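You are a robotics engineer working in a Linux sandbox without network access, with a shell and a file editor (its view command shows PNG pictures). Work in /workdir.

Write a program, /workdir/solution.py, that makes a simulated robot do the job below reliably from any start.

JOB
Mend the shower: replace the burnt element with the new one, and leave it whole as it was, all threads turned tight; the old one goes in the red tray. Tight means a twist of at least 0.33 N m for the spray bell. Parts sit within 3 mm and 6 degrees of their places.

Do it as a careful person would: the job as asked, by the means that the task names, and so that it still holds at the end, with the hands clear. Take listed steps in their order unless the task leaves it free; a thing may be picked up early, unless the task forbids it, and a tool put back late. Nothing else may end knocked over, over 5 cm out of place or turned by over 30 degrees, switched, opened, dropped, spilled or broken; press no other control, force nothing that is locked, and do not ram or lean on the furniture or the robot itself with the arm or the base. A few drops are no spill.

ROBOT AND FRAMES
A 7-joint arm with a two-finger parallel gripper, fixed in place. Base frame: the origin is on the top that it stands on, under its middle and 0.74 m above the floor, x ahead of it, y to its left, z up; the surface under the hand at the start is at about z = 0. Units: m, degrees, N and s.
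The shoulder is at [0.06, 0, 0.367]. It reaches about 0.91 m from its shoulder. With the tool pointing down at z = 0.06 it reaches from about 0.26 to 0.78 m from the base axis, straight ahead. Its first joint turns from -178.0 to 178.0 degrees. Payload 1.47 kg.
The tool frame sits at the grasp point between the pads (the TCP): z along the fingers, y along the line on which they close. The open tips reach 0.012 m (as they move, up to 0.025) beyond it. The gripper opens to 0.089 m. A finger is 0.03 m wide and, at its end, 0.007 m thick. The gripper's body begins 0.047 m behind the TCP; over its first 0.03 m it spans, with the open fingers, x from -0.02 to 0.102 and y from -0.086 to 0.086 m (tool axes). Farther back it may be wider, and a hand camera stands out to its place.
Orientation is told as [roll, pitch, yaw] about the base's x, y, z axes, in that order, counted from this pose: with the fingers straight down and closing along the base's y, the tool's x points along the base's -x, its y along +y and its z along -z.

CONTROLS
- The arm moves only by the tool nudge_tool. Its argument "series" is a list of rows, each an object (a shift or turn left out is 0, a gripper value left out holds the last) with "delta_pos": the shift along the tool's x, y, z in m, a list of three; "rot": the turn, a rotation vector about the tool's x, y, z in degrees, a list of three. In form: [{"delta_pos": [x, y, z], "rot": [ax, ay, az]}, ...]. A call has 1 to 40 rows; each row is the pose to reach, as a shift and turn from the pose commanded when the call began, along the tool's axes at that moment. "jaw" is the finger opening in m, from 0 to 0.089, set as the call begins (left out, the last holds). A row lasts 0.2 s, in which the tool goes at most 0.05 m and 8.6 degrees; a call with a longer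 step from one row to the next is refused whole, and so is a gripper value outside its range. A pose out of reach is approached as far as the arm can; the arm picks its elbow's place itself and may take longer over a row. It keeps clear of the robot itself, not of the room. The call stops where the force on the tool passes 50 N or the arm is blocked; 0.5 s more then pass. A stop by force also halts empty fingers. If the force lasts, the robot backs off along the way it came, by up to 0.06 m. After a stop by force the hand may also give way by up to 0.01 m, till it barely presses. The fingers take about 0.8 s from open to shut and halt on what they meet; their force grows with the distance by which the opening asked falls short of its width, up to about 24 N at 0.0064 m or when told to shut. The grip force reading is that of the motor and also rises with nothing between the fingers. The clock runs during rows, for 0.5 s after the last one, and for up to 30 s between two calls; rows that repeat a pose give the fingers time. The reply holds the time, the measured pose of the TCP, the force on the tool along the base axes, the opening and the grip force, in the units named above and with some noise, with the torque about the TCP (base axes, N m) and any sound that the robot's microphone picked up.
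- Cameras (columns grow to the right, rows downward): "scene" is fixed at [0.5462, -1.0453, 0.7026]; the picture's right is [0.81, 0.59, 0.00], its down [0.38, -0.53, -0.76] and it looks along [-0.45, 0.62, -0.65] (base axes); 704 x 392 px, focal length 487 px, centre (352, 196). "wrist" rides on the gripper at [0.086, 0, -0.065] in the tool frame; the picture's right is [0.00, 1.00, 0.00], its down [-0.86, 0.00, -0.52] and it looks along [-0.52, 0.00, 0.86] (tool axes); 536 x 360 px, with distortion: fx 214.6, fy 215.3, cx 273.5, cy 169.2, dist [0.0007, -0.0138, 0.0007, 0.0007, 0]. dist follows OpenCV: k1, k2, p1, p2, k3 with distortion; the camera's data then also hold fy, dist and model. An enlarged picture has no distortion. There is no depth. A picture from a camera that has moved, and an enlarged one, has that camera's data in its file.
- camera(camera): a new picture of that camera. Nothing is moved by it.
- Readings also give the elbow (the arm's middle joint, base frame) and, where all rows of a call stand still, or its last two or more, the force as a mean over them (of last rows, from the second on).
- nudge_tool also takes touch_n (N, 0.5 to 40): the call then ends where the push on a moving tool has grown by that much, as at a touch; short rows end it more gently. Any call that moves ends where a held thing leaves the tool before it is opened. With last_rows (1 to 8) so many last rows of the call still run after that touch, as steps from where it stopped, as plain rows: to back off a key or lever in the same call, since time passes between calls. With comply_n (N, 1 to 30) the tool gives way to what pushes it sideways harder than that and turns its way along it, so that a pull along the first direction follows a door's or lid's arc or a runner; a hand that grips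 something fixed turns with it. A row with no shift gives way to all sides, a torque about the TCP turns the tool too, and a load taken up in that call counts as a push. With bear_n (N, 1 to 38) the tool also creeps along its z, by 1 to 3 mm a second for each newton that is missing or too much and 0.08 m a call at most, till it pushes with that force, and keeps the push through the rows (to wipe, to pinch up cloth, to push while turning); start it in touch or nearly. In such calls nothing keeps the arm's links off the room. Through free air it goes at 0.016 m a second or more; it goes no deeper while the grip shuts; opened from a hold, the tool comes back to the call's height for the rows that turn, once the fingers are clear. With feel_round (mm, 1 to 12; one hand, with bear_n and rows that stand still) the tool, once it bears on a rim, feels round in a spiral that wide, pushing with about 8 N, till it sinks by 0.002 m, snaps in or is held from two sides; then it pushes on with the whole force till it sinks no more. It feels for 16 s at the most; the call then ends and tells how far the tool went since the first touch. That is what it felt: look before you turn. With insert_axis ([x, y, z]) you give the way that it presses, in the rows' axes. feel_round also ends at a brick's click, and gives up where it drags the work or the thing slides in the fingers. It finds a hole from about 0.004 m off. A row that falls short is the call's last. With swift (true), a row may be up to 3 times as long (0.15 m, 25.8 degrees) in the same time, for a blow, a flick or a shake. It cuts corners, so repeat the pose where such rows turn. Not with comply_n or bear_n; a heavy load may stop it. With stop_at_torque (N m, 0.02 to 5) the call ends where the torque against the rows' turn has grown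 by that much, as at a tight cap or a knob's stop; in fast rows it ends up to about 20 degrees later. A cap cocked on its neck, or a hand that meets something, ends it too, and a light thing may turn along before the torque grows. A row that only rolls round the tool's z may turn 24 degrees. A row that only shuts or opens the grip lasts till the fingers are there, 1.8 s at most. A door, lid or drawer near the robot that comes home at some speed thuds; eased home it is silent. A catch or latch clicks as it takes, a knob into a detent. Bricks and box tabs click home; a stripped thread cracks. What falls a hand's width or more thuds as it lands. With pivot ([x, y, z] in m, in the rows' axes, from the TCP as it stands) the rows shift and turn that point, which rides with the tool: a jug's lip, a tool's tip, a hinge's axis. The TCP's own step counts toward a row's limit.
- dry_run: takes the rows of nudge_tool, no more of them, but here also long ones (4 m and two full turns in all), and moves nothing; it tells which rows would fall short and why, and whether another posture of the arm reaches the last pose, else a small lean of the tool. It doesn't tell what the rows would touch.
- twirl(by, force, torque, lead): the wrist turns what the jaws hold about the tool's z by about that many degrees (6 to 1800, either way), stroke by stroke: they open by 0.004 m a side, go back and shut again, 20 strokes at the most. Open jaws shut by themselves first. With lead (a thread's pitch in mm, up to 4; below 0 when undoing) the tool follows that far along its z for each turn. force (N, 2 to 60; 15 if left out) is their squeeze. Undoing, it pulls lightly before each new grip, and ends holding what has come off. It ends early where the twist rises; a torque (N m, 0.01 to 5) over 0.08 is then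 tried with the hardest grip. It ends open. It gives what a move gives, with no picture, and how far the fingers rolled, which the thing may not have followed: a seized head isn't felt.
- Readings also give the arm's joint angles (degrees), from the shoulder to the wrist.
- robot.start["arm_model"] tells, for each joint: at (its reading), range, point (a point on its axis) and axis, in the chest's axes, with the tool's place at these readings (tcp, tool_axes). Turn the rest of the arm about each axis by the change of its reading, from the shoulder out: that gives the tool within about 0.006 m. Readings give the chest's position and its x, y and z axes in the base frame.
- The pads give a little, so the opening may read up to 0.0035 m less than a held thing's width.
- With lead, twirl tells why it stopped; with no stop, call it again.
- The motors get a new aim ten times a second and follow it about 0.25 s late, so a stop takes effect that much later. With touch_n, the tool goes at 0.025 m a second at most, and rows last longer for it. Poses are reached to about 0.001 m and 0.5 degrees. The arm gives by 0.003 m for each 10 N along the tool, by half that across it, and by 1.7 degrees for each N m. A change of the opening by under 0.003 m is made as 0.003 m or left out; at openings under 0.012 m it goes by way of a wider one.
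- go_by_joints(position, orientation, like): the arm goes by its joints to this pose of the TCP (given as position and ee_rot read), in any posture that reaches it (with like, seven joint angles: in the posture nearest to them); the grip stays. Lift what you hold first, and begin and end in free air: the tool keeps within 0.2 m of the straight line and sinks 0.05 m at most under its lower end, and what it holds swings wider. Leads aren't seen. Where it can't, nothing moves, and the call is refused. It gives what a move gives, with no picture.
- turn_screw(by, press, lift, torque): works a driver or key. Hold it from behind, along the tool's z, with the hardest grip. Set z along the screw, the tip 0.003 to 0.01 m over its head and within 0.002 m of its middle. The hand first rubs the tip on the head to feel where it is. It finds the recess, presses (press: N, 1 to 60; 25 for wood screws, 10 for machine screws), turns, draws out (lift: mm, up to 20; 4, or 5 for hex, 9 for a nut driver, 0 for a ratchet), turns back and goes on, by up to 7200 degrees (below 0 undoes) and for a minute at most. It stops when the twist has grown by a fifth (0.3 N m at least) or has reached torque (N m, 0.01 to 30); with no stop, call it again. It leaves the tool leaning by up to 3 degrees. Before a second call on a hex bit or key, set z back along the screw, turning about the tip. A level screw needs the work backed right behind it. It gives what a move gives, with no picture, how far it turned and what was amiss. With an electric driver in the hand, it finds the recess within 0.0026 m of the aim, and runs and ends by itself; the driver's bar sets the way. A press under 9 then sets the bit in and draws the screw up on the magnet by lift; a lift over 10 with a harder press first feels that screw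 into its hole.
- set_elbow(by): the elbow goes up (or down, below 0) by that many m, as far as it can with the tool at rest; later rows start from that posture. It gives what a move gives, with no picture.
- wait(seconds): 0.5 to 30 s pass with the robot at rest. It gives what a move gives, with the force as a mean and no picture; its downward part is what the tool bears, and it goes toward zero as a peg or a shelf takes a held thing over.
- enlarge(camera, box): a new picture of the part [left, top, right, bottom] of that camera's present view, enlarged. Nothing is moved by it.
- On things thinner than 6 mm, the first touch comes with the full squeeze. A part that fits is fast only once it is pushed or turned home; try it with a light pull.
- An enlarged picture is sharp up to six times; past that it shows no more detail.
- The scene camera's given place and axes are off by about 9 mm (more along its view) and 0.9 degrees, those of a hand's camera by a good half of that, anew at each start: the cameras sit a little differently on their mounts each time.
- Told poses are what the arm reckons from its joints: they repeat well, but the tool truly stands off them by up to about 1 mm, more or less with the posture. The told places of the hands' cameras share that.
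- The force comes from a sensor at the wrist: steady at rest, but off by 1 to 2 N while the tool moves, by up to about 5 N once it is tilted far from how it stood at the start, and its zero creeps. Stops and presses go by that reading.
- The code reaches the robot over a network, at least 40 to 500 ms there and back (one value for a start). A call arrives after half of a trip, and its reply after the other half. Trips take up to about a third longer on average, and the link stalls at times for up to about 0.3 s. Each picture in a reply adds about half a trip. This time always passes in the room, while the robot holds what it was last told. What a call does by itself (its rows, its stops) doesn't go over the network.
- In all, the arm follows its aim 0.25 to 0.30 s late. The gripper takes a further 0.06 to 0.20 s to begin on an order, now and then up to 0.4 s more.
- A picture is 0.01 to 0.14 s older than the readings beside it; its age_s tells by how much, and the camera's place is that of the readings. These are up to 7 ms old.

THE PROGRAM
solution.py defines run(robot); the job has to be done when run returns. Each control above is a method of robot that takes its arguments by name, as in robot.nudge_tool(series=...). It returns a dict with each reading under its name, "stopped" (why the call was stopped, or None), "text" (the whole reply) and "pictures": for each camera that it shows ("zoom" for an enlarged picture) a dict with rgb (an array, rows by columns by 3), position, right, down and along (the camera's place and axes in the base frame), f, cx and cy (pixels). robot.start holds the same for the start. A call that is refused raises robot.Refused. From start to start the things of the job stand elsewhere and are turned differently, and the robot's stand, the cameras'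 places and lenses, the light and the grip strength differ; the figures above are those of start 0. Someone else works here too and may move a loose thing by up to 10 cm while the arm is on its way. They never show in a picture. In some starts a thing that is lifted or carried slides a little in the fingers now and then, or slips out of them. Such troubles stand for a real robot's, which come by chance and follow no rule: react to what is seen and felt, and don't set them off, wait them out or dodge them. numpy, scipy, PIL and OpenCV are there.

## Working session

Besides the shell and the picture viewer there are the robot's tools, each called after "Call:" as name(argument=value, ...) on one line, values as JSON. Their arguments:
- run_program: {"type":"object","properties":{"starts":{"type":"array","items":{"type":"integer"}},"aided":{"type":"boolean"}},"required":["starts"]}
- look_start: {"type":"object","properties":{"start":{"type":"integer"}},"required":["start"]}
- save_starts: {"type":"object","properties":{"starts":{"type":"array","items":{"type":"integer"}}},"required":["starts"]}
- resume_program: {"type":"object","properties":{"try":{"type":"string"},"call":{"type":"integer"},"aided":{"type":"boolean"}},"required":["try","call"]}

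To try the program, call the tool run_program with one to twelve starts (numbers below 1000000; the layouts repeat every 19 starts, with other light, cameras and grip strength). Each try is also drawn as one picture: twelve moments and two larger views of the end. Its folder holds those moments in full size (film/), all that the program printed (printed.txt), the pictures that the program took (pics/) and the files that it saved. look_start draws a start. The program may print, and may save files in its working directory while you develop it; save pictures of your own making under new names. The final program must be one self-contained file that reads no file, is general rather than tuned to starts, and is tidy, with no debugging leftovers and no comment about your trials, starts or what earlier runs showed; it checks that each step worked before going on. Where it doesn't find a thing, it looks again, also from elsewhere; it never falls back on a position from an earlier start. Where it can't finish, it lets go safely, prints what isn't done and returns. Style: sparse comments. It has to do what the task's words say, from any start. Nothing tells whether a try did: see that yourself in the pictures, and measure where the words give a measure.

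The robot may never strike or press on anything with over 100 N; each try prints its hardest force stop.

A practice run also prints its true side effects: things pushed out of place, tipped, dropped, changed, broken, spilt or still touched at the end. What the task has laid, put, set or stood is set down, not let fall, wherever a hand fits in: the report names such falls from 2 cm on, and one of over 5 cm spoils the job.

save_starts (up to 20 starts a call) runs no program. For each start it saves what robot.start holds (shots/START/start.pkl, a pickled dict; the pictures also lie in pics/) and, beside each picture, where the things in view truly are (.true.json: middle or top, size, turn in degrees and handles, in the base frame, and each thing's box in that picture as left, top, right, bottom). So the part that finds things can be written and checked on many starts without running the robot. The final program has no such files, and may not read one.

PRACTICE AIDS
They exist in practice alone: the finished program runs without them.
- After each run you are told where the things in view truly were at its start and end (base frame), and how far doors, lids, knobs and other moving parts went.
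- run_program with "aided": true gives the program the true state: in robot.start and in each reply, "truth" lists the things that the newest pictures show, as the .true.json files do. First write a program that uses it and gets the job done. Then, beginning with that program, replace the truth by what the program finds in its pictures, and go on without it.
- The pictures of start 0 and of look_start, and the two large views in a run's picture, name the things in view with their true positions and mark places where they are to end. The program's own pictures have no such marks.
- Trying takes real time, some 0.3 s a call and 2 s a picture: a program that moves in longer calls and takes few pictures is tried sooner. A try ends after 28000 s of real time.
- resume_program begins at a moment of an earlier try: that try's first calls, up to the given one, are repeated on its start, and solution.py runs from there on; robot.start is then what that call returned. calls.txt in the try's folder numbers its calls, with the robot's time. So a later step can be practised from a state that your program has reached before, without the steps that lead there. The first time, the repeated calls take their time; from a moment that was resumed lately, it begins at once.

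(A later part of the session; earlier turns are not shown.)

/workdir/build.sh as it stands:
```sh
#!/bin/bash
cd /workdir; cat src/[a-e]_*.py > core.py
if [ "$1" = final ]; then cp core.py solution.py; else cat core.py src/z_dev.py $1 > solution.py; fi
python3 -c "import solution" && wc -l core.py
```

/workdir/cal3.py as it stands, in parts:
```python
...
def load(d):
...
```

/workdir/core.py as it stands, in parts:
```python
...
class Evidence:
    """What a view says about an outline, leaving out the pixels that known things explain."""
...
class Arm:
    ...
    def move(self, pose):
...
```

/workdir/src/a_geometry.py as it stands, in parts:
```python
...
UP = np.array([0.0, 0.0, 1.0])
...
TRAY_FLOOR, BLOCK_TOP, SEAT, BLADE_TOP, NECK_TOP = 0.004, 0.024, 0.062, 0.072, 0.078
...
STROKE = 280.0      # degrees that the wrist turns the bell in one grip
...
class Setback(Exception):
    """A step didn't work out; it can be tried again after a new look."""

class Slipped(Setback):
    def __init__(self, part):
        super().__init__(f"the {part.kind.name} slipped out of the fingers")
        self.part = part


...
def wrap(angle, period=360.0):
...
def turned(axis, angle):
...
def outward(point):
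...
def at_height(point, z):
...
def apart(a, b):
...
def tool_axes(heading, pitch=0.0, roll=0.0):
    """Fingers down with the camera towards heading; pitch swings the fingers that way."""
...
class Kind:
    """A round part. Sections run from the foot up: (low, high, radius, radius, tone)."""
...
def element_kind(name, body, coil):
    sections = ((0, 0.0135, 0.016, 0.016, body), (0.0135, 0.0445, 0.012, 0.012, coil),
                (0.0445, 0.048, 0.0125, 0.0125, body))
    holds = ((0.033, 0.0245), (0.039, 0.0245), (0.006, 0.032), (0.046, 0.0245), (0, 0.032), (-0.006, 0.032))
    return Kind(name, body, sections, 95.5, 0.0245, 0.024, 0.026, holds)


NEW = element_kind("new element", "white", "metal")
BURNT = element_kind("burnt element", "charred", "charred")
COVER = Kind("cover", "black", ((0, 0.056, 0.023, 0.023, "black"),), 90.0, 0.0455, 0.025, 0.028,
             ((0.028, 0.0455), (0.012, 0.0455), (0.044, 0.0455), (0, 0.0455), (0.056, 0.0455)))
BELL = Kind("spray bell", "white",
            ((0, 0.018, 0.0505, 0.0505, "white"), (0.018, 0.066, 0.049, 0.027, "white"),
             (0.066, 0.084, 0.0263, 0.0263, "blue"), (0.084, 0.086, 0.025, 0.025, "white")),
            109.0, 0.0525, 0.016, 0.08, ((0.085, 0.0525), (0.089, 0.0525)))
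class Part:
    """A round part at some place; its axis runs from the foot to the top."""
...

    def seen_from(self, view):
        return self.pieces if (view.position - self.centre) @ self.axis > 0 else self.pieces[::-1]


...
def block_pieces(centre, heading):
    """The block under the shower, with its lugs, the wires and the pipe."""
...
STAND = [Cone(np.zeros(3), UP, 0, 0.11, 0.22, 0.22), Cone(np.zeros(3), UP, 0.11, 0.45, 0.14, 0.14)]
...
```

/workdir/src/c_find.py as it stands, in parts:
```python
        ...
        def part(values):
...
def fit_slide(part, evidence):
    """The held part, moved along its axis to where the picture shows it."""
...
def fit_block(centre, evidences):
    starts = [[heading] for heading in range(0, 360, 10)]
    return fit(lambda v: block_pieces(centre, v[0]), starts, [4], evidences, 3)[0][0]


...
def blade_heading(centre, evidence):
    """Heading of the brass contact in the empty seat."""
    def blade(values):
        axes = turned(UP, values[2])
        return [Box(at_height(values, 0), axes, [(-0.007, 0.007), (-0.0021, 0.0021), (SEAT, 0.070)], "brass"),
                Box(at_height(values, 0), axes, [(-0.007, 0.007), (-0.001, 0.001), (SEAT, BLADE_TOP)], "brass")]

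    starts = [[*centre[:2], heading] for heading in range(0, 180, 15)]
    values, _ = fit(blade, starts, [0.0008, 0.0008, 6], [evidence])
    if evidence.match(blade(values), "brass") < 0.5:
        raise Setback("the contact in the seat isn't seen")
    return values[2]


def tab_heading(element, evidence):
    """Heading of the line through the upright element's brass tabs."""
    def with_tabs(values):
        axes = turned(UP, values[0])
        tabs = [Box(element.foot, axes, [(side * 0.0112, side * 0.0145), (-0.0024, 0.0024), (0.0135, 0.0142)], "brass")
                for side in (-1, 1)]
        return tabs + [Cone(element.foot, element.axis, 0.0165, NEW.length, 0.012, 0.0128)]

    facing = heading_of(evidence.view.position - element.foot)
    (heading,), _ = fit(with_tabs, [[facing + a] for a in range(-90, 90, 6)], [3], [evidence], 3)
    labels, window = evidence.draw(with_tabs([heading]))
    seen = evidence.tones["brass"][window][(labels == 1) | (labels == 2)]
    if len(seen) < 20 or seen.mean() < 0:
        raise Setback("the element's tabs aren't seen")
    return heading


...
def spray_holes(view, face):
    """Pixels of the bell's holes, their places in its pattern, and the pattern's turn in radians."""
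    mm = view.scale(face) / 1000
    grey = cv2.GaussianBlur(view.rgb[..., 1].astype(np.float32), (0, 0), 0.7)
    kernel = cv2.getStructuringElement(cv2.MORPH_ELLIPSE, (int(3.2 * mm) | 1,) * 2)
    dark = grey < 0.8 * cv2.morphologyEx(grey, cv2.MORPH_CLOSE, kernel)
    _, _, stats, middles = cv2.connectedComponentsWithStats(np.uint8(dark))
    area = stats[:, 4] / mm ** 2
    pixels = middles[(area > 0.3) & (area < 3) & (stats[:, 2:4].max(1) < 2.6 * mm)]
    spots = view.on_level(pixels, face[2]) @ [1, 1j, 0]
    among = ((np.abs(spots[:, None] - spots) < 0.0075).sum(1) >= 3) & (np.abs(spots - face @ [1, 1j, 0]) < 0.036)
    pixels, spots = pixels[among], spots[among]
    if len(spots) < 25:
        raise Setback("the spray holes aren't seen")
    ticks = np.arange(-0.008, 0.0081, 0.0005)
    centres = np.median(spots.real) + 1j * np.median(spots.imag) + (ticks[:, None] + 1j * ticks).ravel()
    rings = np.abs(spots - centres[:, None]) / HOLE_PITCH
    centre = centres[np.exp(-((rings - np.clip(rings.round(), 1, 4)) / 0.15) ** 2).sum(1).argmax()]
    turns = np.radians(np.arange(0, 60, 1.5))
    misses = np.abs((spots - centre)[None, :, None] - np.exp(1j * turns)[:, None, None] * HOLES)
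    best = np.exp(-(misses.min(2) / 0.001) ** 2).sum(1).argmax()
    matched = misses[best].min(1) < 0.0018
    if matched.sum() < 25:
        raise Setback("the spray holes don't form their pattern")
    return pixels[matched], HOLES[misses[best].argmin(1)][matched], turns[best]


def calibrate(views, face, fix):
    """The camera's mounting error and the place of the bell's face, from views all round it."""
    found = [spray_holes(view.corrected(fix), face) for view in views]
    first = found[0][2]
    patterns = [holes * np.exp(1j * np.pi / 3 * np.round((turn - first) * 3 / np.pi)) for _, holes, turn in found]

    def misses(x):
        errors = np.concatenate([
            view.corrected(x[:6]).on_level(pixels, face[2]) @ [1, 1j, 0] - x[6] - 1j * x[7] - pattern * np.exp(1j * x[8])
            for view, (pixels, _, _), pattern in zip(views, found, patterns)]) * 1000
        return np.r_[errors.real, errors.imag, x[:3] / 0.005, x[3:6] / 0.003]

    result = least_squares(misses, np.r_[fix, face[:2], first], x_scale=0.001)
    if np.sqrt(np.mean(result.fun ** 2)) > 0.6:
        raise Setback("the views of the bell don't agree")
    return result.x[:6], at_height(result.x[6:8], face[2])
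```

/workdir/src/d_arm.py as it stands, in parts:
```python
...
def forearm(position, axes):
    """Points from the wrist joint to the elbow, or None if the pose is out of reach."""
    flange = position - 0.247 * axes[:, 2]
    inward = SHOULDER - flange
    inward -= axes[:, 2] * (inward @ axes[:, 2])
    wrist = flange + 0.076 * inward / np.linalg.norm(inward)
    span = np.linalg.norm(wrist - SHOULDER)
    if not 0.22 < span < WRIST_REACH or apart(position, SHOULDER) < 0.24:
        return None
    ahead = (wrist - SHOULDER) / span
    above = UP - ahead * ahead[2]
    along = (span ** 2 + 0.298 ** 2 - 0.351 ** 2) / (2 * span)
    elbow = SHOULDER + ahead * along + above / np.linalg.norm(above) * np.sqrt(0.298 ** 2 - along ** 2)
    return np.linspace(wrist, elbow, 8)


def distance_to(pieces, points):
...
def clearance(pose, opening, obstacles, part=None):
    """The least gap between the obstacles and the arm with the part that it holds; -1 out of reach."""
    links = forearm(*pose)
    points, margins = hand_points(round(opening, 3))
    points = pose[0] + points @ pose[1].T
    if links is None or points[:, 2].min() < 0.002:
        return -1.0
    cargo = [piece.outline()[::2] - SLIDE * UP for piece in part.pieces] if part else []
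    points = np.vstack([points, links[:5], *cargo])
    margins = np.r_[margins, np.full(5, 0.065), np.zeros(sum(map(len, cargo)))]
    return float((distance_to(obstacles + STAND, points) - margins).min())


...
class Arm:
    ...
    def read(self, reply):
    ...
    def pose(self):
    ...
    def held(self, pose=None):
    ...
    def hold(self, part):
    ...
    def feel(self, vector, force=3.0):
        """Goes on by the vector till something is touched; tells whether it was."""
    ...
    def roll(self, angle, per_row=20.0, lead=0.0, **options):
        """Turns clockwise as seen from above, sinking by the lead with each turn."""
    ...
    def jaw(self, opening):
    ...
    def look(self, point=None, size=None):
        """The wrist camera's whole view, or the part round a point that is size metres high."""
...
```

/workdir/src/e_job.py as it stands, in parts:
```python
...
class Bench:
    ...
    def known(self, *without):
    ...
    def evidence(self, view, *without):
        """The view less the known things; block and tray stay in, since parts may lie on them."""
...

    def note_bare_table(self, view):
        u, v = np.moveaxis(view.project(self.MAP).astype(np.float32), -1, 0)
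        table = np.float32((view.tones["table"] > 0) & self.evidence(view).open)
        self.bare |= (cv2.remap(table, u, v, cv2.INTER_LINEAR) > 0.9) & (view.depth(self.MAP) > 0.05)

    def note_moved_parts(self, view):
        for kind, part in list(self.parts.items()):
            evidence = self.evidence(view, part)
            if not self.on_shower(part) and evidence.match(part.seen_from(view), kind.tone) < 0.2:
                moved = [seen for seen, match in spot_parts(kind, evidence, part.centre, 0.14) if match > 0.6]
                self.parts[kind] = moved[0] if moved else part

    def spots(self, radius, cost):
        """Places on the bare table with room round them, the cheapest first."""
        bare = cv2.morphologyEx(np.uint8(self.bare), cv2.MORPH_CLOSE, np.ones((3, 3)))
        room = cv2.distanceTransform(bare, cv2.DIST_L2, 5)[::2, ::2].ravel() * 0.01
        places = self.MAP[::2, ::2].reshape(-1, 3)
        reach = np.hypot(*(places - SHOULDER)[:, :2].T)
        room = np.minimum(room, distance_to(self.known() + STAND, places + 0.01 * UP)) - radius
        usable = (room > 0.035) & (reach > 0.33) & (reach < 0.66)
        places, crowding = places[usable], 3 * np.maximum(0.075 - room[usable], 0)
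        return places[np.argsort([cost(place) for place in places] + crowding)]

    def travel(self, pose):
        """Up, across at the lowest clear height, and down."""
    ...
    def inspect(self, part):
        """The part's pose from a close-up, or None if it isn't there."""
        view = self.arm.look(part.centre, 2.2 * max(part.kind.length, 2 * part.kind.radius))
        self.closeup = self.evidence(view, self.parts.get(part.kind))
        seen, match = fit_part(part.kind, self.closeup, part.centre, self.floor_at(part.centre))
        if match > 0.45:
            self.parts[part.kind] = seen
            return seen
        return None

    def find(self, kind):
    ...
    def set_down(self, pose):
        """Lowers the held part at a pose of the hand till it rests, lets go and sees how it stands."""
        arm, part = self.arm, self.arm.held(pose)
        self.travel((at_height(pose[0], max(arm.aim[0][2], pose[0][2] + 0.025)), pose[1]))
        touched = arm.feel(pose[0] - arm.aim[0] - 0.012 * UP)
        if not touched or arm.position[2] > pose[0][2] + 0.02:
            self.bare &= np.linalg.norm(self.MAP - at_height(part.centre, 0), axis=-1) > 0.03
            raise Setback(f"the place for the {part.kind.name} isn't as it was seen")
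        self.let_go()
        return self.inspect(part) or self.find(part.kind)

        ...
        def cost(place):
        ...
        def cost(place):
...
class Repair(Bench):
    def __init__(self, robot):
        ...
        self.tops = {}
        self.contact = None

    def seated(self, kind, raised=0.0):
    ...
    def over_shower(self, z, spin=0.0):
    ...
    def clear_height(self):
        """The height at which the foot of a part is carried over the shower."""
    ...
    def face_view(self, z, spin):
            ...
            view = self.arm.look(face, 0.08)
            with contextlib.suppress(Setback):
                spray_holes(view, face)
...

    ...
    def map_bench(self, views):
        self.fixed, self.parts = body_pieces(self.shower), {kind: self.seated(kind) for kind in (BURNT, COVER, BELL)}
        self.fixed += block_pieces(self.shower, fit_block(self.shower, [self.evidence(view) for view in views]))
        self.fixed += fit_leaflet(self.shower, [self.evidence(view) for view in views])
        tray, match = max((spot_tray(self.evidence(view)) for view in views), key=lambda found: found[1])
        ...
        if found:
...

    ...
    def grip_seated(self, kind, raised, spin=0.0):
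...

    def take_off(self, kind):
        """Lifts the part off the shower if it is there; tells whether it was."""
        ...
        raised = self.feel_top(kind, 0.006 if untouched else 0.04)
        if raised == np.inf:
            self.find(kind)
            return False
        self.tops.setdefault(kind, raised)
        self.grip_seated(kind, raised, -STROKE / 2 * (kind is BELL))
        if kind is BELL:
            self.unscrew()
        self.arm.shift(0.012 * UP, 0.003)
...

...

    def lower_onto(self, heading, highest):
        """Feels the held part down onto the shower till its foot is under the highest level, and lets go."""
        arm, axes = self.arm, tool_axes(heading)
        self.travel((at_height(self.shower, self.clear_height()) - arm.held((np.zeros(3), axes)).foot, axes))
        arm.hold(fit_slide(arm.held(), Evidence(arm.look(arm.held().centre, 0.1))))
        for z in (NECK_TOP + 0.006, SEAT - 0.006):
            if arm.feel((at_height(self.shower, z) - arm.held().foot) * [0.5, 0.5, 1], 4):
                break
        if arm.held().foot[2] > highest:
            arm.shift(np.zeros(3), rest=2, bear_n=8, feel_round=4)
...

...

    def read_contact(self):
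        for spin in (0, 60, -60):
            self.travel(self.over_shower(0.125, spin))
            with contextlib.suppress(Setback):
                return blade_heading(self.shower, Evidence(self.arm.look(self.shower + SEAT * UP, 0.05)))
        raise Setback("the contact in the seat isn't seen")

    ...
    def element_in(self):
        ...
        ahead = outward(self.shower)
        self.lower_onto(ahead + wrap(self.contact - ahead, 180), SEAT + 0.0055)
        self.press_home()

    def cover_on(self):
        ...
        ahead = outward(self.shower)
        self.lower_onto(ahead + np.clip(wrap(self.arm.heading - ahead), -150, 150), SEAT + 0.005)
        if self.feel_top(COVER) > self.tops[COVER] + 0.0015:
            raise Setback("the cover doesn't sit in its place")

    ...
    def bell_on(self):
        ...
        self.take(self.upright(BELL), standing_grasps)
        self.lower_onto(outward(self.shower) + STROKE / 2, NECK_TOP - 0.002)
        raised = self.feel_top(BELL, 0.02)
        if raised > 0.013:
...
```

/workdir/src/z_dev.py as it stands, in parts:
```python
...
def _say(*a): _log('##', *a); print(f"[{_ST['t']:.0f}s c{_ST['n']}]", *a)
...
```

View /workdir/start0/pics/000_scene.png

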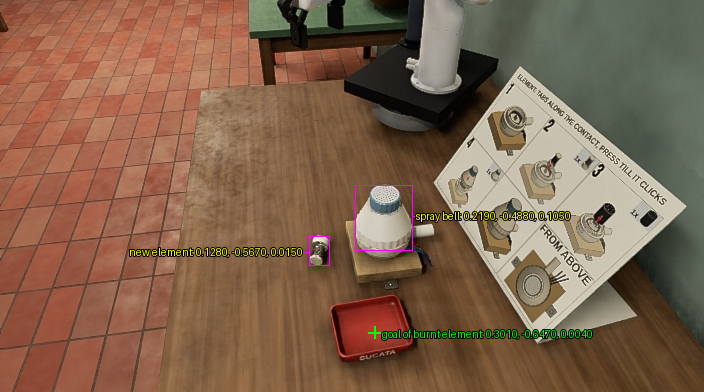

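```bash
cd /workdir && cp -r src old/src_015 && python3 - <<'EOF'
import re
def sub(path, old, new, count=1):
    s=open(path).read()
    assert s.count(old)>=1, (path, old)
    assert count!=1 or s.count(old)==1, (path, old, s.count(old))
    open(path,'w').write(s.replace(old,new))
G='src/a_geometry.py'; F='src/c_find.py'; A='src/d_arm.py'; J='src/e_job.py'
sub(G,'(0.0445, 0.048, 0.0125, 0.0125, body))','(0.0445, 0.048, 0.012, 0.011, body))')
sub(G,'''COVER = Kind("cover", "black", ((0, 0.056, 0.023, 0.023, "black"),), 90.0, 0.0455, 0.025, 0.028,
             ((0.028''','''COVER = Kind("cover", "black", ((0, 0.054, 0.0225, 0.0225, "black"), (0.054, 0.056, 0.0225, 0.021, "black")),
             90.0, 0.0455, 0.025, 0.028,
             ((0.028''')
sub(G,'''    def seen_from(self, view):''','''    def flipped(self):
        return Part(self.kind, self.centre, -self.axis)

    def seen_from(self, view):''')
sub(F,"starts, [4], evidences, 3)[0][0]","starts, [4], evidences)[0][0]")
sub(A,'''    points = np.vstack([points, links[:5], *cargo])
    margins = np.r_[margins, np.full(5, 0.065), np.zeros(sum(map(len, cargo)))]
    return float((distance_to(obstacles + STAND, points) - margins).min())
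''','''    gaps = distance_to(obstacles + STAND, np.vstack([points, *cargo]))
    gaps[:len(margins)] -= margins
    return float(min(gaps.min(), distance_to(obstacles, links).min() - 0.065))
''')
sub(A,'''    """Points from the wrist joint to the elbow, or None if the pose is out of reach."""''','''    """Points from the wrist joint halfway to the elbow, or None if the pose is out of reach."""''')
sub(A,"np.linspace(wrist, elbow, 8)","np.linspace(wrist, elbow, 8)[:5]")
sub(J,'''        places, crowding = places[usable], 3 * np.maximum(0.075 - room[usable], 0)
        return places[np.argsort([cost(place) for place in places] + crowding)]
''','''        crowding = 3 * np.maximum(0.075 - room, 0) + 2 * np.maximum(0.45 - reach, 0)
        return places[usable][np.argsort([cost(place) for place in places[usable]] + crowding[usable])]
''')
sub(J,'''    def note_bare_table(self, view):''','''    def note(self, seen):
        """Takes a part's new pose as known. The cover's ends look alike, so it keeps its sense."""
        if seen.kind is COVER and seen.axis @ self.parts.get(COVER, seen).axis < 0:
            seen = seen.flipped()
        self.parts[seen.kind] = seen
        return seen

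    def note_bare_table(self, view):''')
sub(J,'''                self.parts[kind] = moved[0] if moved else part
''','''                self.note(moved[0] if moved else part)
''')
sub(J,'''        if match > 0.45:
            self.parts[part.kind] = seen
            return seen
        return None
''','''        return self.note(seen) if match > 0.45 else None
''')
sub(J,"pose[0][2] + 0.02:","pose[0][2] + 0.035:")
sub(J,"max(arm.aim[0][2], pose[0][2] + 0.025)","max(arm.aim[0][2], pose[0][2] + 0.025)")
sub(J,'''        self.contact = None
''','''        self.block_heading, self.contact = None, None
''')
sub(J,'''        self.fixed += block_pieces(self.shower, fit_block(self.shower, [self.evidence(view) for view in views]))
''','''        self.block_heading = fit_block(self.shower, [self.evidence(view) for view in views])
        self.fixed += block_pieces(self.shower, self.block_heading)
''')
sub(J,'''                return blade_heading(self.shower, Evidence(self.arm.look(self.shower + SEAT * UP, 0.05)))
''','''                heading = blade_heading(self.shower, Evidence(self.arm.look(self.shower + SEAT * UP, 0.05)))
                askew = wrap(heading - self.block_heading, 90)
                return heading - askew if abs(askew) < 6 else heading
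''')
sub(J,'''    def read_contact(self):
''','''    def read_contact(self):
        """The contact's heading; where it runs along a side of the block, that gives it more finely."""
''')
sub(J,'''    def lower_onto(self, heading, highest):
        """Feels the held part down onto the shower till its foot is under the highest level, and lets go."""
        arm, axes = self.arm, tool_axes(heading)
        self.travel((at_height(self.shower, self.clear_height()) - arm.held((np.zeros(3), axes)).foot, axes))
        arm.hold(fit_slide(arm.held(), Evidence(arm.look(arm.held().centre, 0.1))))
        for z in (NECK_TOP + 0.006, SEAT - 0.006):
            if arm.feel((at_height(self.shower, z) - arm.held().foot) * [0.5, 0.5, 1], 4):
                break
''','''    def carry_over(self, heading):
        """Brings the held part over the shower and sees how it sits in the fingers."""
        arm, axes = self.arm, tool_axes(heading)
        self.travel((at_height(self.shower, self.clear_height()) - arm.held((np.zeros(3), axes)).foot, axes))
        self.closeup = Evidence(arm.look(arm.held().centre, 0.1))
        arm.hold(fit_slide(arm.held(), self.closeup))

    def lower(self, highest):
        """Feels the held part down onto the shower till its foot is under the highest level, and lets go."""
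        arm = self.arm
        for z in (NECK_TOP + 0.006, SEAT - 0.006):
            if arm.feel((at_height(self.shower, z) - arm.held().foot) * [0.5, 0.5, 1], 4):
                break
        if arm.cargo.kind is COVER and arm.held().foot[2] > SEAT + 0.035:
            arm.hold(arm.held().flipped())
            raise Setback("the cover is upside down")
''')
sub(J,'''        self.lower_onto(ahead + wrap(self.contact - ahead, 180), SEAT + 0.0055)
''','''        self.carry_over(ahead + wrap(self.contact - ahead, 180))
        with contextlib.suppress(Unseen):
            self.arm.roll(wrap(tab_heading(self.arm.held(), self.closeup) - self.contact, 180), 8)
        self.lower(SEAT + 0.0055)
''')
sub(J,'''        self.lower_onto(ahead + np.clip(wrap(self.arm.heading - ahead), -150, 150), SEAT + 0.005)
''','''        self.carry_over(ahead + np.clip(wrap(self.arm.heading - ahead), -150, 150))
        self.lower(SEAT + 0.005)
''')
sub(J,'''        self.lower_onto(outward(self.shower) + STROKE / 2, NECK_TOP - 0.002)
''','''        self.carry_over(outward(self.shower) + STROKE / 2)
        self.lower(NECK_TOP - 0.002)
''')
sub(G,'''class Slipped(Setback):''','''class Unseen(Setback):
    """A picture doesn't show what is looked for."""


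class Slipped(Setback):''')
for t in ('''raise Setback("the contact in the seat isn't seen")''','''raise Setback("the element's tabs aren't seen")''','''raise Setback("the spray holes aren't seen")''','''raise Setback("the spray holes don't form their pattern")''','''raise Setback("the views of the bell don't agree")'''):
    sub(F,t,t.replace('Setback','Unseen'))
sub(J,"contextlib.suppress(Setback)","contextlib.suppress(Unseen)",2)
sub(J,'''    def take_off(self, kind):''','''    def fish(self, kind):
        """Pinches an element that has toppled inside the neck; tells whether there was one."""
        arm = self.arm
        for spin in (0, 60, -60):
            self.travel(self.over_shower(0.145, spin))
            arm.jaw(0.085)
            arm.feel((NECK_TOP + 0.0225 - arm.position[2]) * UP)
            arm.jaw(0)
            if 0.018 < arm.opening < 0.056:
                arm.hold(Part(kind, self.shower + NECK_TOP * UP, arm.axes[:, 0]))
                del self.parts[kind]
                return True
            arm.jaw(arm.opening + 0.01)
        return False

    def take_off(self, kind):''')
sub(J,'''        if raised == np.inf:
            self.find(kind)
            return False
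        self.tops.setdefault(kind, raised)
        self.grip_seated(kind, raised, -STROKE / 2 * (kind is BELL))
        if kind is BELL:
''','''        if raised < np.inf:
            self.tops.setdefault(kind, raised)
            self.grip_seated(kind, raised, -STROKE / 2 * (kind is BELL))
        elif kind in (COVER, BELL) or not self.fish(kind):
            self.find(kind)
            return False
        if kind is BELL:
''')
EOF
./build.sh; grep -n "SETBACK" -r runs/01[2-5]*/printed.txt | cut -c1-200 | head -50
```

```text
1457 core.py
runs/013_start0/printed.txt:1:[224s c139] SETBACK in close_on the fingers didn't close on the new element
runs/013_start10/printed.txt:1:[248s c133] SETBACK in close_on the fingers didn't close on the new element
runs/013_start7/printed.txt:1:[102s c62] SETBACK in lift_out the spray bell slipped out of the fingers
runs/013_start8/printed.txt:1:[214s c130] SETBACK in close_on the fingers didn't close on the new element
runs/014_start1/printed.txt:1:[230s c127] SETBACK in tab_grasps the element's tabs aren't seen 
runs/014_start1/printed.txt:2:[239s c133] SETBACK in tab_grasps the element's tabs aren't seen 
runs/014_start1/printed.txt:3:[248s c139] SETBACK in tab_grasps the element's tabs aren't seen 
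runs/014_start10/printed.txt:1:[212s c103] SETBACK in take the new element keeps moving 
runs/014_start10/printed.txt:2:[254s c125] SETBACK in travel the arm didn't get where it was sent: out of reach 
runs/014_start10/printed.txt:3:[259s c127] SETBACK in travel the arm didn't get where it was sent: out of reach 
runs/014_start10/printed.txt:4:[260s c128] SETBACK in attempt the arm didn't get where it was sent: out of reach 
runs/014_start11/printed.txt:1:[217s c119] SETBACK in upright the new element slipped out of the fingers <new element [ -79.9 -480.1   65.1] t95 h133>
runs/014_start11/printed.txt:2:[283s c160] SETBACK in tab_grasps the element's tabs aren't seen 
runs/014_start11/printed.txt:3:[296s c168] SETBACK in tab_grasps the element's tabs aren't seen 
runs/014_start2/printed.txt:1:[250s c128] SETBACK in tab_grasps the element's tabs aren't seen 
runs/014_start2/printed.txt:2:[259s c134] SETBACK in tab_grasps the element's tabs aren't seen 
runs/014_start2/printed.txt:3:[267s c140] SETBACK in tab_grasps the element's tabs aren't seen 
runs/014_start3/printed.txt:1:[22s c16] SETBACK in calibrate the spray holes don't form their pattern 
runs/014_start3/printed.txt:2:[46s c33] SETBACK in calibrate the spray holes don't form their pattern 
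runs/014_start3/printed.txt:3:[70s c50] SETBACK in calibrate the spray holes don't form their pattern 
runs/014_start5/printed.txt:1:[242s c129] SETBACK in tab_grasps the element's tabs aren't seen 
runs/014_start5/printed.txt:2:[252s c135] SETBACK in tab_grasps the element's tabs aren't seen 
runs/014_start5/printed.txt:3:[262s c141] SETBACK in tab_grasps the element's tabs aren't seen 
runs/014_start6/printed.txt:1:[263s c127] SETBACK in tab_grasps the element's tabs aren't seen 
runs/014_start7/printed.txt:1:[218s c119] SETBACK in upright the new element slipped out of the fingers <new element [ -17.6 -498.3   65.4] t96 h170>
runs/014_start7/printed.txt:2:[257s c144] SETBACK in tab_grasps the element's tabs aren't seen 
runs/014_start8/printed.txt:1:[242s c129] SETBACK in tab_grasps the element's tabs aren't seen 
runs/014_start9/printed.txt:1:[188s c98] SETBACK in take the part is no longer where it was seen 
runs/014_start9/printed.txt:2:[248s c140] SETBACK in cover_on the cover slipped out of the fingers <cover [ 460.9 -460.4   58.4] t0 h138>
runs/015_start12/printed.txt:1:[302s c168] SETBACK in take the hand can't get at the cover 
runs/015_start12/printed.txt:2:[305s c172] SETBACK in take the hand can't get at the cover 
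runs/015_start12/printed.txt:3:[308s c176] SETBACK in take the hand can't get at the cover 
runs/015_start12/printed.txt:4:[311s c180] SETBACK in take the hand can't get at the cover 
runs/015_start12/printed.txt:5:[314s c184] SETBACK in take the hand can't get at the cover 
runs/015_start14/printed.txt:1:[145s c72] SETBACK in set_down the cover slipped out of the fingers <cover [  59.4 -360.5   57.7] t0 h-63>
runs/015_start14/printed.txt:2:[343s c189] SETBACK in set_down the place for the cover isn't as it was seen 
runs/015_start14/printed.txt:3:[353s c193] SETBACK in set_down the place for the cover isn't as it was seen 
runs/015_start14/printed.txt:4:[465s c262] SETBACK in take the spray bell slipped out of the fingers <spray bell [ 101.4 -502.2   72.8] t0 h-6>
runs/015_start16/printed.txt:1:[236s c120] SETBACK in take the new element is no longer where it was seen 
```

```bash
cd /workdir && ls shots | tr '\n' ' '; python3 - <<'EOF'
import pickle,glob
for s in range(19):
    try:
        d=pickle.load(open(f'shots/{s}/start.pkl','rb')); print(s,d['position'],d['joint angles'][0],d['pictures']['scene']['position'])
    except Exception as e: print(s,e)
EOF
cat runs/015_start1/printed.txt; ls runs/015_start1
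```

```text
0 1 10 11 12 13 14 15 16 17 18 2 3 4 5 6 7 8 9 0 [0.0235, -0.4135, 0.3654] -100.5 [ 0.5462 -1.0453  0.7026]
1 [0.3734, -0.3779, 0.327] -49.7 [-0.2474 -0.4822  0.8597]
2 [0.0737, -0.353, 0.3961] -94.5 [ 0.1787 -1.4308  0.9492]
3 [0.4164, -0.2833, 0.4144] -26.6 [ 0.2038 -1.4599  0.8311]
4 [0.3765, -0.2686, 0.4009] -47.0 [ 0.1618 -1.1453  0.6439]
5 [0.1825, -0.3644, 0.3989] -77.9 [ 0.2634 -1.2169  0.6811]
6 [0.2224, -0.3196, 0.3723] -67.7 [ 0.6303 -0.9909  0.6971]
7 [0.0351, -0.4403, 0.3978] -96.7 [ 0.2509 -1.5677  0.8275]
8 [0.4531, -0.1191, 0.3518] -53.7 [ 1.2103 -0.4462  0.6512]
9 [0.428, -0.1759, 0.3287] -56.1 [ 0.5494 -1.3672  0.9462]
10 [0.2344, 0.4462, 0.3947] 60.6 [0.5799 0.8783 0.7028]
11 [0.0135, -0.4619, 0.3932] -96.6 [ 0.5629 -0.9453  0.7179]
12 [0.2975, -0.2969, 0.395] -56.7 [ 0.1968 -1.206   0.6457]
13 [0.0668, -0.4137, 0.3592] -93.4 [ 0.3507 -1.1081  0.6986]
14 [0.0415, -0.4085, 0.4045] -97.7 [ 0.5731 -1.1496  1.1194]
15 [0.2946, -0.3376, 0.4195] -59.9 [ 0.5414 -1.104   0.5959]
16 [0.2803, -0.3807, 0.4131] -62.3 [ 1.0943 -0.77    1.1772]
17 [-0.0804, -0.3679, 0.4309] -117.2 [ 0.3386 -1.066   0.6761]
18 [0.0616, -0.5064, 0.4002] -88.7 [ 0.4269 -1.036   0.7843]
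The shower is mended.
calls.txt
film
film.png
log.txt
pics
pics.pkl
printed.txt
solution.py
```

```bash
cd /workdir && cat > hook_drop.py <<'EOF'

_POS = {0:[0.0235,-0.4135],1:[0.3734,-0.3779],2:[0.0737,-0.353],3:[0.4164,-0.2833],4:[0.3765,-0.2686],5:[0.1825,-0.3644],6:[0.2224,-0.3196],7:[0.0351,-0.4403],8:[0.4531,-0.1191],9:[0.428,-0.1759],10:[0.2344,0.4462],11:[0.0135,-0.4619],12:[0.2975,-0.2969],13:[0.0668,-0.4137],14:[0.0415,-0.4085],15:[0.2946,-0.3376],16:[0.2803,-0.3807],17:[-0.0804,-0.3679],18:[0.0616,-0.5064]}
# layout: (method, when, kind, pitch, shift in tool axes)
_FAULT = {0:('carry_over','after',NEW,35,(0,0,0)), 1:('carry_over','after',NEW,0,(0,0.010,0.01)),
          2:('take_off','after',BURNT,-40,(0,0.008,0)), 3:('take_off','after',BURNT,0,(0.010,0,0.01)),
          4:('set_down','at',COVER,-55,(0,0,0)), 5:('set_down','at',BELL,-60,(0,0,-0.02)),
          6:('carry_over','after',COVER,0,(0,0.008,0.01)), 7:('carry_over','after',BELL,0,(0.012,0,0.0)),
          8:('set_down','at',COVER,-65,(0,0,0)), 9:('set_down','at',BURNT,0,(0.05,0,-0.01)),
          11:('carry_over','after',NEW,-60,(0,0,0)), 12:('set_down','at',COVER,-50,(0,0,0))}
exec(open('faults.py').read()) if False else None
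_DONE = []
def _drop(s, pitch, shift):
    arm = s.arm; part = arm.held(); pose = arm.aim
    arm.move((pose[0] + pose[1] @ np.array(shift, float), pose[1] @ turned([0, 1, 0], pitch)))
    _say('HOOK drops', part.kind.name, pitch, shift)
    arm.jaw(0.085); arm.shift(np.zeros(3), rest=3)
    arm.move((pose[0] + 0.05 * UP, pose[1])); arm.jaw(0)
    raise Slipped(part)
def _hook(name):
    f = getattr(Repair, name)
    def g(s, *a, **k):
        p = s.arm.robot.start['position']
        n = min(_POS, key=lambda i: apart(_POS[i], p))
        m, when, kind, pitch, shift = _FAULT.get(n, (None,) * 5)
        def due(): return m == name and not _DONE and s.arm.cargo and s.arm.cargo.kind is kind
        if due() and when == 'at':
            _DONE.append(1); s.travel((a[0][0] + 0.02 * UP, a[0][1])); _drop(s, pitch, shift)
        r = f(s, *a, **k)
        if due() and when == 'after':
            _DONE.append(1); _drop(s, pitch, shift)
        return r
    setattr(Repair, name, g)
for _n in ('carry_over', 'take_off', 'set_down'): _hook(_n)
EOF
sed -i '/^exec(open/d' hook_drop.py; ./build.sh hook_drop.py
```

```text
1457 core.py
```

Call:
run_program(starts=[0,1,2,3,4,5,6,7,8,9,11,12], aided=true)

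```text
start 0: the program ran to its end; ended at 344 s after 187 calls; force stops 0; side effects: none; picture: runs/016_start0/film.png
truly, at the start (base frame, m): new element middle [0.128, -0.567, 0.015], turned -64.0 degrees; spray bell middle [0.219, -0.488, 0.105], turned -45.0 degrees; scrap tray top [0.301, -0.647, 0.004], turned 48.0 degrees
truly, at the end (base frame, m): heating chamber cover middle [0.02, -0.481, 0.028], turned -45.0 degrees; new element middle [0.345, -0.64, 0.026], turned 87.0 degrees; spray bell middle [0.401, -0.52, 0.043], turned -5.0 degrees; burnt element middle [0.299, -0.649, 0.028], turned -45.0 degrees; scrap tray top [0.301, -0.647, 0.004], turned 48.0 degrees; red tray middle [0.301, -0.647, 0.011], turned 48.0 degrees; shower leaflet middle [0.427, -0.304, 0.133], turned -38.0 degrees
[275s c148] HOOK drops new element 35 (0, 0, 0)
[282s c152] SETBACK in element_in the new element slipped out of the fingers <new element [ 218.1 -487.1  128.3] t0 h-162>
[336s c179] SETBACK in hover the arm didn't get where it was sent: out of reach 
[337s c180] SETBACK in free_hand the arm didn't get where it was sent: out of reach 
[338s c181] SETBACK in hover the arm didn't get where it was sent: out of reach 
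[339s c182] SETBACK in free_hand the arm didn't get where it was sent: out of reach 
[340s c183] SETBACK in hover the arm didn't get where it was sent: out of reach 
[341s c184] SETBACK in free_hand the arm didn't get where it was sent: out of reach 
[342s c185] SETBACK in hover the arm didn't get where it was sent: out of reach 
[343s c186] SETBACK in free_hand the arm didn't get where it was sent: out of reach 
Stopped: the arm didn't get where it was sent: out of reach. Not done: press the new element in, put the cover back, screw the spray bell on tight.

start 1: the program ran to its end; ended at 328 s after 186 calls; force stops 1, the hardest at 50 N; side effects: none; picture: runs/016_start1/film.png
truly, at the start (base frame, m): new element middle [0.324, -0.521, 0.015], turned -179.0 degrees; spray bell middle [0.184, -0.382, 0.105], turned -45.0 degrees; scrap tray top [0.409, -0.603, 0.004], turned -64.0 degrees; shower leaflet middle [0.352, -0.143, 0.133], turned -40.0 degrees; red tray middle [0.409, -0.603, 0.011], turned -64.0 degrees
truly, at the end (base frame, m): heating chamber cover middle [0.059, -0.48, 0.028], turned -45.0 degrees; new element middle [0.171, -0.394, 0.095], turned -57.0 degrees; spray bell middle [0.178, -0.6, 0.043], turned -5.0 degrees; burnt element middle [0.41, -0.603, 0.028], turned -44.0 degrees; scrap tray top [0.409, -0.603, 0.004], turned -64.0 degrees; shower leaflet middle [0.352, -0.143, 0.133], turned -40.0 degrees; red tray middle [0.409, -0.603, 0.011], turned -64.0 degrees
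[265s c145] HOOK drops new element 0 (0, 0.01, 0.01)
[271s c149] SETBACK in element_in the new element slipped out of the fingers <new element [ 183.7 -381.5  129.7] t0 h136>
[284s c157] SETBACK in close_on the fingers met something at the new element 
[298s c166] SETBACK in close_on the fingers met something at the new element 
[311s c175] SETBACK in close_on the fingers met something at the new element 
[325s c184] SETBACK in close_on the fingers met something at the new element 
Stopped: the fingers met something at the new element. Not done: press the new element in, put the cover back, screw the spray bell on tight.

start 2: the program ran to its end; ended at 572 s after 288 calls; force stops 0; side effects: none; picture: runs/016_start2/film.png
truly, at the start (base frame, m): new element middle [0.186, -0.478, 0.015], turned 25.0 degrees; spray bell middle [0.219, -0.346, 0.105], turned -45.0 degrees; scrap tray top [0.392, -0.617, 0.004], turned -42.0 degrees
truly, at the end (base frame, m): spray bell middle [0.219, -0.346, 0.106], turned 128.0 degrees; burnt element middle [0.392, -0.619, 0.019], turned -97.0 degrees; scrap tray top [0.392, -0.617, 0.004], turned -43.0 degrees; shower leaflet middle [0.423, -0.109, 0.133], turned -52.0 degrees; red tray middle [0.392, -0.617, 0.011], turned -43.0 degrees
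[182s c89] HOOK drops burnt element -40 (0, 0.008, 0)
[189s c93] SETBACK in burnt_out the burnt element slipped out of the fingers <burnt element [ 219.3 -346.2  129.2] t0 h-155>
The shower is mended.

start 3: the program ran to its end; ended at 565 s after 295 calls; force stops 0; side effects: none; picture: runs/016_start3/film.png
truly, at the start (base frame, m): new element middle [0.4, -0.458, 0.015], turned -123.0 degrees; spray bell middle [0.29, -0.346, 0.105], turned -45.0 degrees; scrap tray top [0.468, -0.585, 0.004], turned -14.0 degrees; shower leaflet middle [0.413, -0.154, 0.133], turned -53.0 degrees
truly, at the end (base frame, m): spray bell middle [0.29, -0.346, 0.106], turned -138.0 degrees; burnt element middle [0.469, -0.586, 0.019], turned -160.0 degrees; scrap tray top [0.468, -0.585, 0.004], turned -14.0 degrees; shower leaflet middle [0.413, -0.154, 0.133], turned -53.0 degrees; red tray middle [0.468, -0.585, 0.011], turned -14.0 degrees
[177s c90] HOOK drops burnt element 0 (0.01, 0, 0.01)
[183s c94] SETBACK in burnt_out the burnt element slipped out of the fingers <burnt element [ 289.4 -345.8  128.9] t0 h0>
The shower is mended.

start 4: the program ran to its end; ended at 578 s after 282 calls; force stops 0; side effects: none; picture: runs/016_start4/film.png
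truly, at the start (base frame, m): new element middle [0.348, -0.537, 0.015], turned -110.0 degrees; spray bell middle [0.184, -0.453, 0.105], turned -45.0 degrees; scrap tray top [0.265, -0.631, 0.004], turned -26.0 degrees; shower leaflet middle [0.357, -0.264, 0.133], turned -61.0 degrees
truly, at the end (base frame, m): spray bell middle [0.184, -0.453, 0.106], turned -114.0 degrees; burnt element middle [0.267, -0.632, 0.028], turned -44.0 degrees; scrap tray top [0.265, -0.631, 0.004], turned -26.0 degrees; shower leaflet middle [0.357, -0.264, 0.133], turned -61.0 degrees; red tray middle [0.265, -0.631, 0.011], turned -26.0 degrees
[157s c72] HOOK drops cover -55 (0, 0, 0)
[164s c76] SETBACK in park the cover slipped out of the fingers <cover [ -20.5 -440.3   47.7] t0 h-101>
The shower is mended.

start 5: the program ran to its end; ended at 485 s after 248 calls; force stops 0; side effects: none; picture: runs/016_start5/film.png
truly, at the start (base frame, m): new element middle [0.365, -0.444, 0.015], turned 33.0 degrees; spray bell middle [0.219, -0.417, 0.105], turned -45.0 degrees; scrap tray top [0.25, -0.668, 0.004], turned 6.0 degrees; shower leaflet middle [0.418, -0.216, 0.133], turned -49.0 degrees
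truly, at the end (base frame, m): spray bell middle [0.219, -0.417, 0.106], turned -172.0 degrees; burnt element middle [0.252, -0.669, 0.028], turned -45.0 degrees; scrap tray top [0.251, -0.669, 0.004], turned 6.0 degrees; shower leaflet middle [0.418, -0.216, 0.133], turned -49.0 degrees; red tray middle [0.251, -0.669, 0.011], turned 6.0 degrees
[107s c56] HOOK drops spray bell -60 (0, 0, -0.02)
[114s c60] SETBACK in park the spray bell slipped out of the fingers <spray bell [  80.3 -539.6   62.6] t0 h-76>
The shower is mended.

start 6: the program ran to its end; ended at 595 s after 279 calls; force stops 0; side effects: none; picture: runs/016_start6/film.png
truly, at the start (base frame, m): new element middle [0.402, -0.449, 0.015], turned -74.0 degrees; spray bell middle [0.29, -0.417, 0.105], turned -45.0 degrees; scrap tray top [0.458, -0.57, 0.004], turned 157.0 degrees; shower leaflet middle [0.544, -0.327, 0.133], turned -35.0 degrees
truly, at the end (base frame, m): spray bell middle [0.29, -0.417, 0.106], turned 153.0 degrees; burnt element middle [0.458, -0.571, 0.028], turned -49.0 degrees; scrap tray top [0.458, -0.57, 0.004], turned 157.0 degrees; shower leaflet middle [0.544, -0.327, 0.133], turned -35.0 degrees; red tray middle [0.458, -0.57, 0.011], turned 157.0 degrees
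[353s c174] HOOK drops cover 0 (0, 0.008, 0.01)
[359s c178] SETBACK in cover_on the cover slipped out of the fingers <cover [ 290.1 -416.6  165.1] t0 h128>
The shower is mended.

start 7: the program ran to its end; ended at 613 s after 335 calls; force stops 0; side effects: none; picture: runs/016_start7/film.png
truly, at the start (base frame, m): new element middle [0.419, -0.535, 0.015], turned 103.0 degrees; spray bell middle [0.29, -0.488, 0.105], turned -45.0 degrees; scrap tray top [0.594, -0.615, 0.004], turned -52.0 degrees
truly, at the end (base frame, m): spray bell middle [0.29, -0.488, 0.106], turned -121.0 degrees; burnt element middle [0.603, -0.627, 0.028], turned -40.0 degrees; scrap tray top [0.594, -0.615, 0.004], turned -52.0 degrees; shower leaflet middle [0.452, -0.289, 0.133], turned -61.0 degrees; red tray middle [0.594, -0.615, 0.011], turned -52.0 degrees
[238s c126] SETBACK in take the new element is no longer where it was seen 
[395s c226] HOOK drops spray bell 0 (0.012, 0, 0.0)
[400s c230] SETBACK in bell_on the spray bell slipped out of the fingers <spray bell [ 290.  -488.2  188.8] t0 h-15>
The shower is mended.

start 8: the program ran to its end; ended at 568 s after 307 calls; force stops 0; side effects: none; picture: runs/016_start8/film.png
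truly, at the start (base frame, m): new element middle [0.731, -0.331, 0.015], turned -2.0 degrees; spray bell middle [0.45, -0.24, 0.105], turned 0.0 degrees; scrap tray top [0.723, -0.224, 0.004], turned -18.0 degrees; shower leaflet middle [0.542, 0.033, 0.133], turned 16.0 degrees
truly, at the end (base frame, m): spray bell middle [0.45, -0.24, 0.106], turned -164.0 degrees; burnt element middle [0.722, -0.222, 0.028], turned 0.0 degrees; scrap tray top [0.723, -0.224, 0.004], turned -18.0 degrees; shower leaflet middle [0.542, 0.033, 0.133], turned 16.0 degrees; red tray middle [0.723, -0.224, 0.011], turned -18.0 degrees
[137s c71] SETBACK in park the arm didn't get where it was sent: out of reach 
[150s c79] SETBACK in free_hand the arm didn't get where it was sent: out of reach 
[234s c125] SETBACK in take the new element is no longer where it was seen 
The shower is mended.

start 9: the program ran to its end; ended at 526 s after 271 calls; force stops 0; side effects: none; picture: runs/016_start9/film.png
truly, at the start (base frame, m): new element middle [0.222, -0.548, 0.015], turned -123.0 degrees; spray bell middle [0.29, -0.417, 0.105], turned -45.0 degrees; scrap tray top [0.382, -0.621, 0.004], turned -85.0 degrees; shower leaflet middle [0.474, -0.23, 0.133], turned -42.0 degrees
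truly, at the end (base frame, m): spray bell middle [0.29, -0.417, 0.106], turned -125.0 degrees; burnt element middle [0.383, -0.623, 0.028], turned -46.0 degrees; scrap tray top [0.382, -0.621, 0.004], turned -85.0 degrees; shower leaflet middle [0.474, -0.23, 0.133], turned -42.0 degrees; red tray middle [0.382, -0.621, 0.011], turned -85.0 degrees
[190s c93] SETBACK in into_tray the arm didn't get where it was sent: out of reach 
The shower is mended.

start 11: the program ran to its end; ended at 594 s after 316 calls; force stops 0; side effects: none; picture: runs/016_start11/film.png
truly, at the start (base frame, m): new element middle [0.284, -0.458, 0.015], turned -135.0 degrees; spray bell middle [0.219, -0.346, 0.105], turned -45.0 degrees; scrap tray top [0.442, -0.495, 0.004], turned -36.0 degrees
truly, at the end (base frame, m): spray bell middle [0.219, -0.346, 0.106], turned 155.0 degrees; burnt element middle [0.444, -0.495, 0.028], turned -45.0 degrees; scrap tray top [0.442, -0.495, 0.004], turned -36.0 degrees; shower leaflet middle [0.423, -0.195, 0.133], turned -39.0 degrees; red tray middle [0.442, -0.495, 0.011], turned -36.0 degrees
[265s c145] HOOK drops new element -60 (0, 0, 0)
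[272s c149] SETBACK in element_in the new element slipped out of the fingers <new element [ 220.  -346.   128.1] t0 h-71>
The shower is mended.

start 12: the program ran to its end; ended at 682 s after 370 calls; force stops 0; side effects: none; picture: runs/016_start12/film.png
truly, at the start (base frame, m): new element middle [0.084, -0.481, 0.015], turned -85.0 degrees; spray bell middle [0.149, -0.417, 0.105], turned -45.0 degrees; scrap tray top [0.304, -0.66, 0.004], turned -71.0 degrees; shower leaflet middle [0.33, -0.315, 0.133], turned -46.0 degrees
truly, at the end (base frame, m): spray bell middle [0.149, -0.417, 0.106], turned 153.0 degrees; burnt element middle [0.304, -0.66, 0.028], turned -45.0 degrees; scrap tray top [0.304, -0.66, 0.004], turned -71.0 degrees; shower leaflet middle [0.349, -0.297, 0.133], turned -46.0 degrees; red tray middle [0.304, -0.66, 0.011], turned -71.0 degrees
[135s c71] HOOK drops cover -50 (0, 0, 0)
[141s c75] SETBACK in park the cover slipped out of the fingers <cover [ -40.1 -440.3   47.7] t0 h-41>
[200s c111] SETBACK in set_down the new element slipped out of the fingers <new element [   0.7 -468.2   84.3] t97 h-148>
[398s c224] SETBACK in lower the cover is upside down 
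The shower is mended.
```

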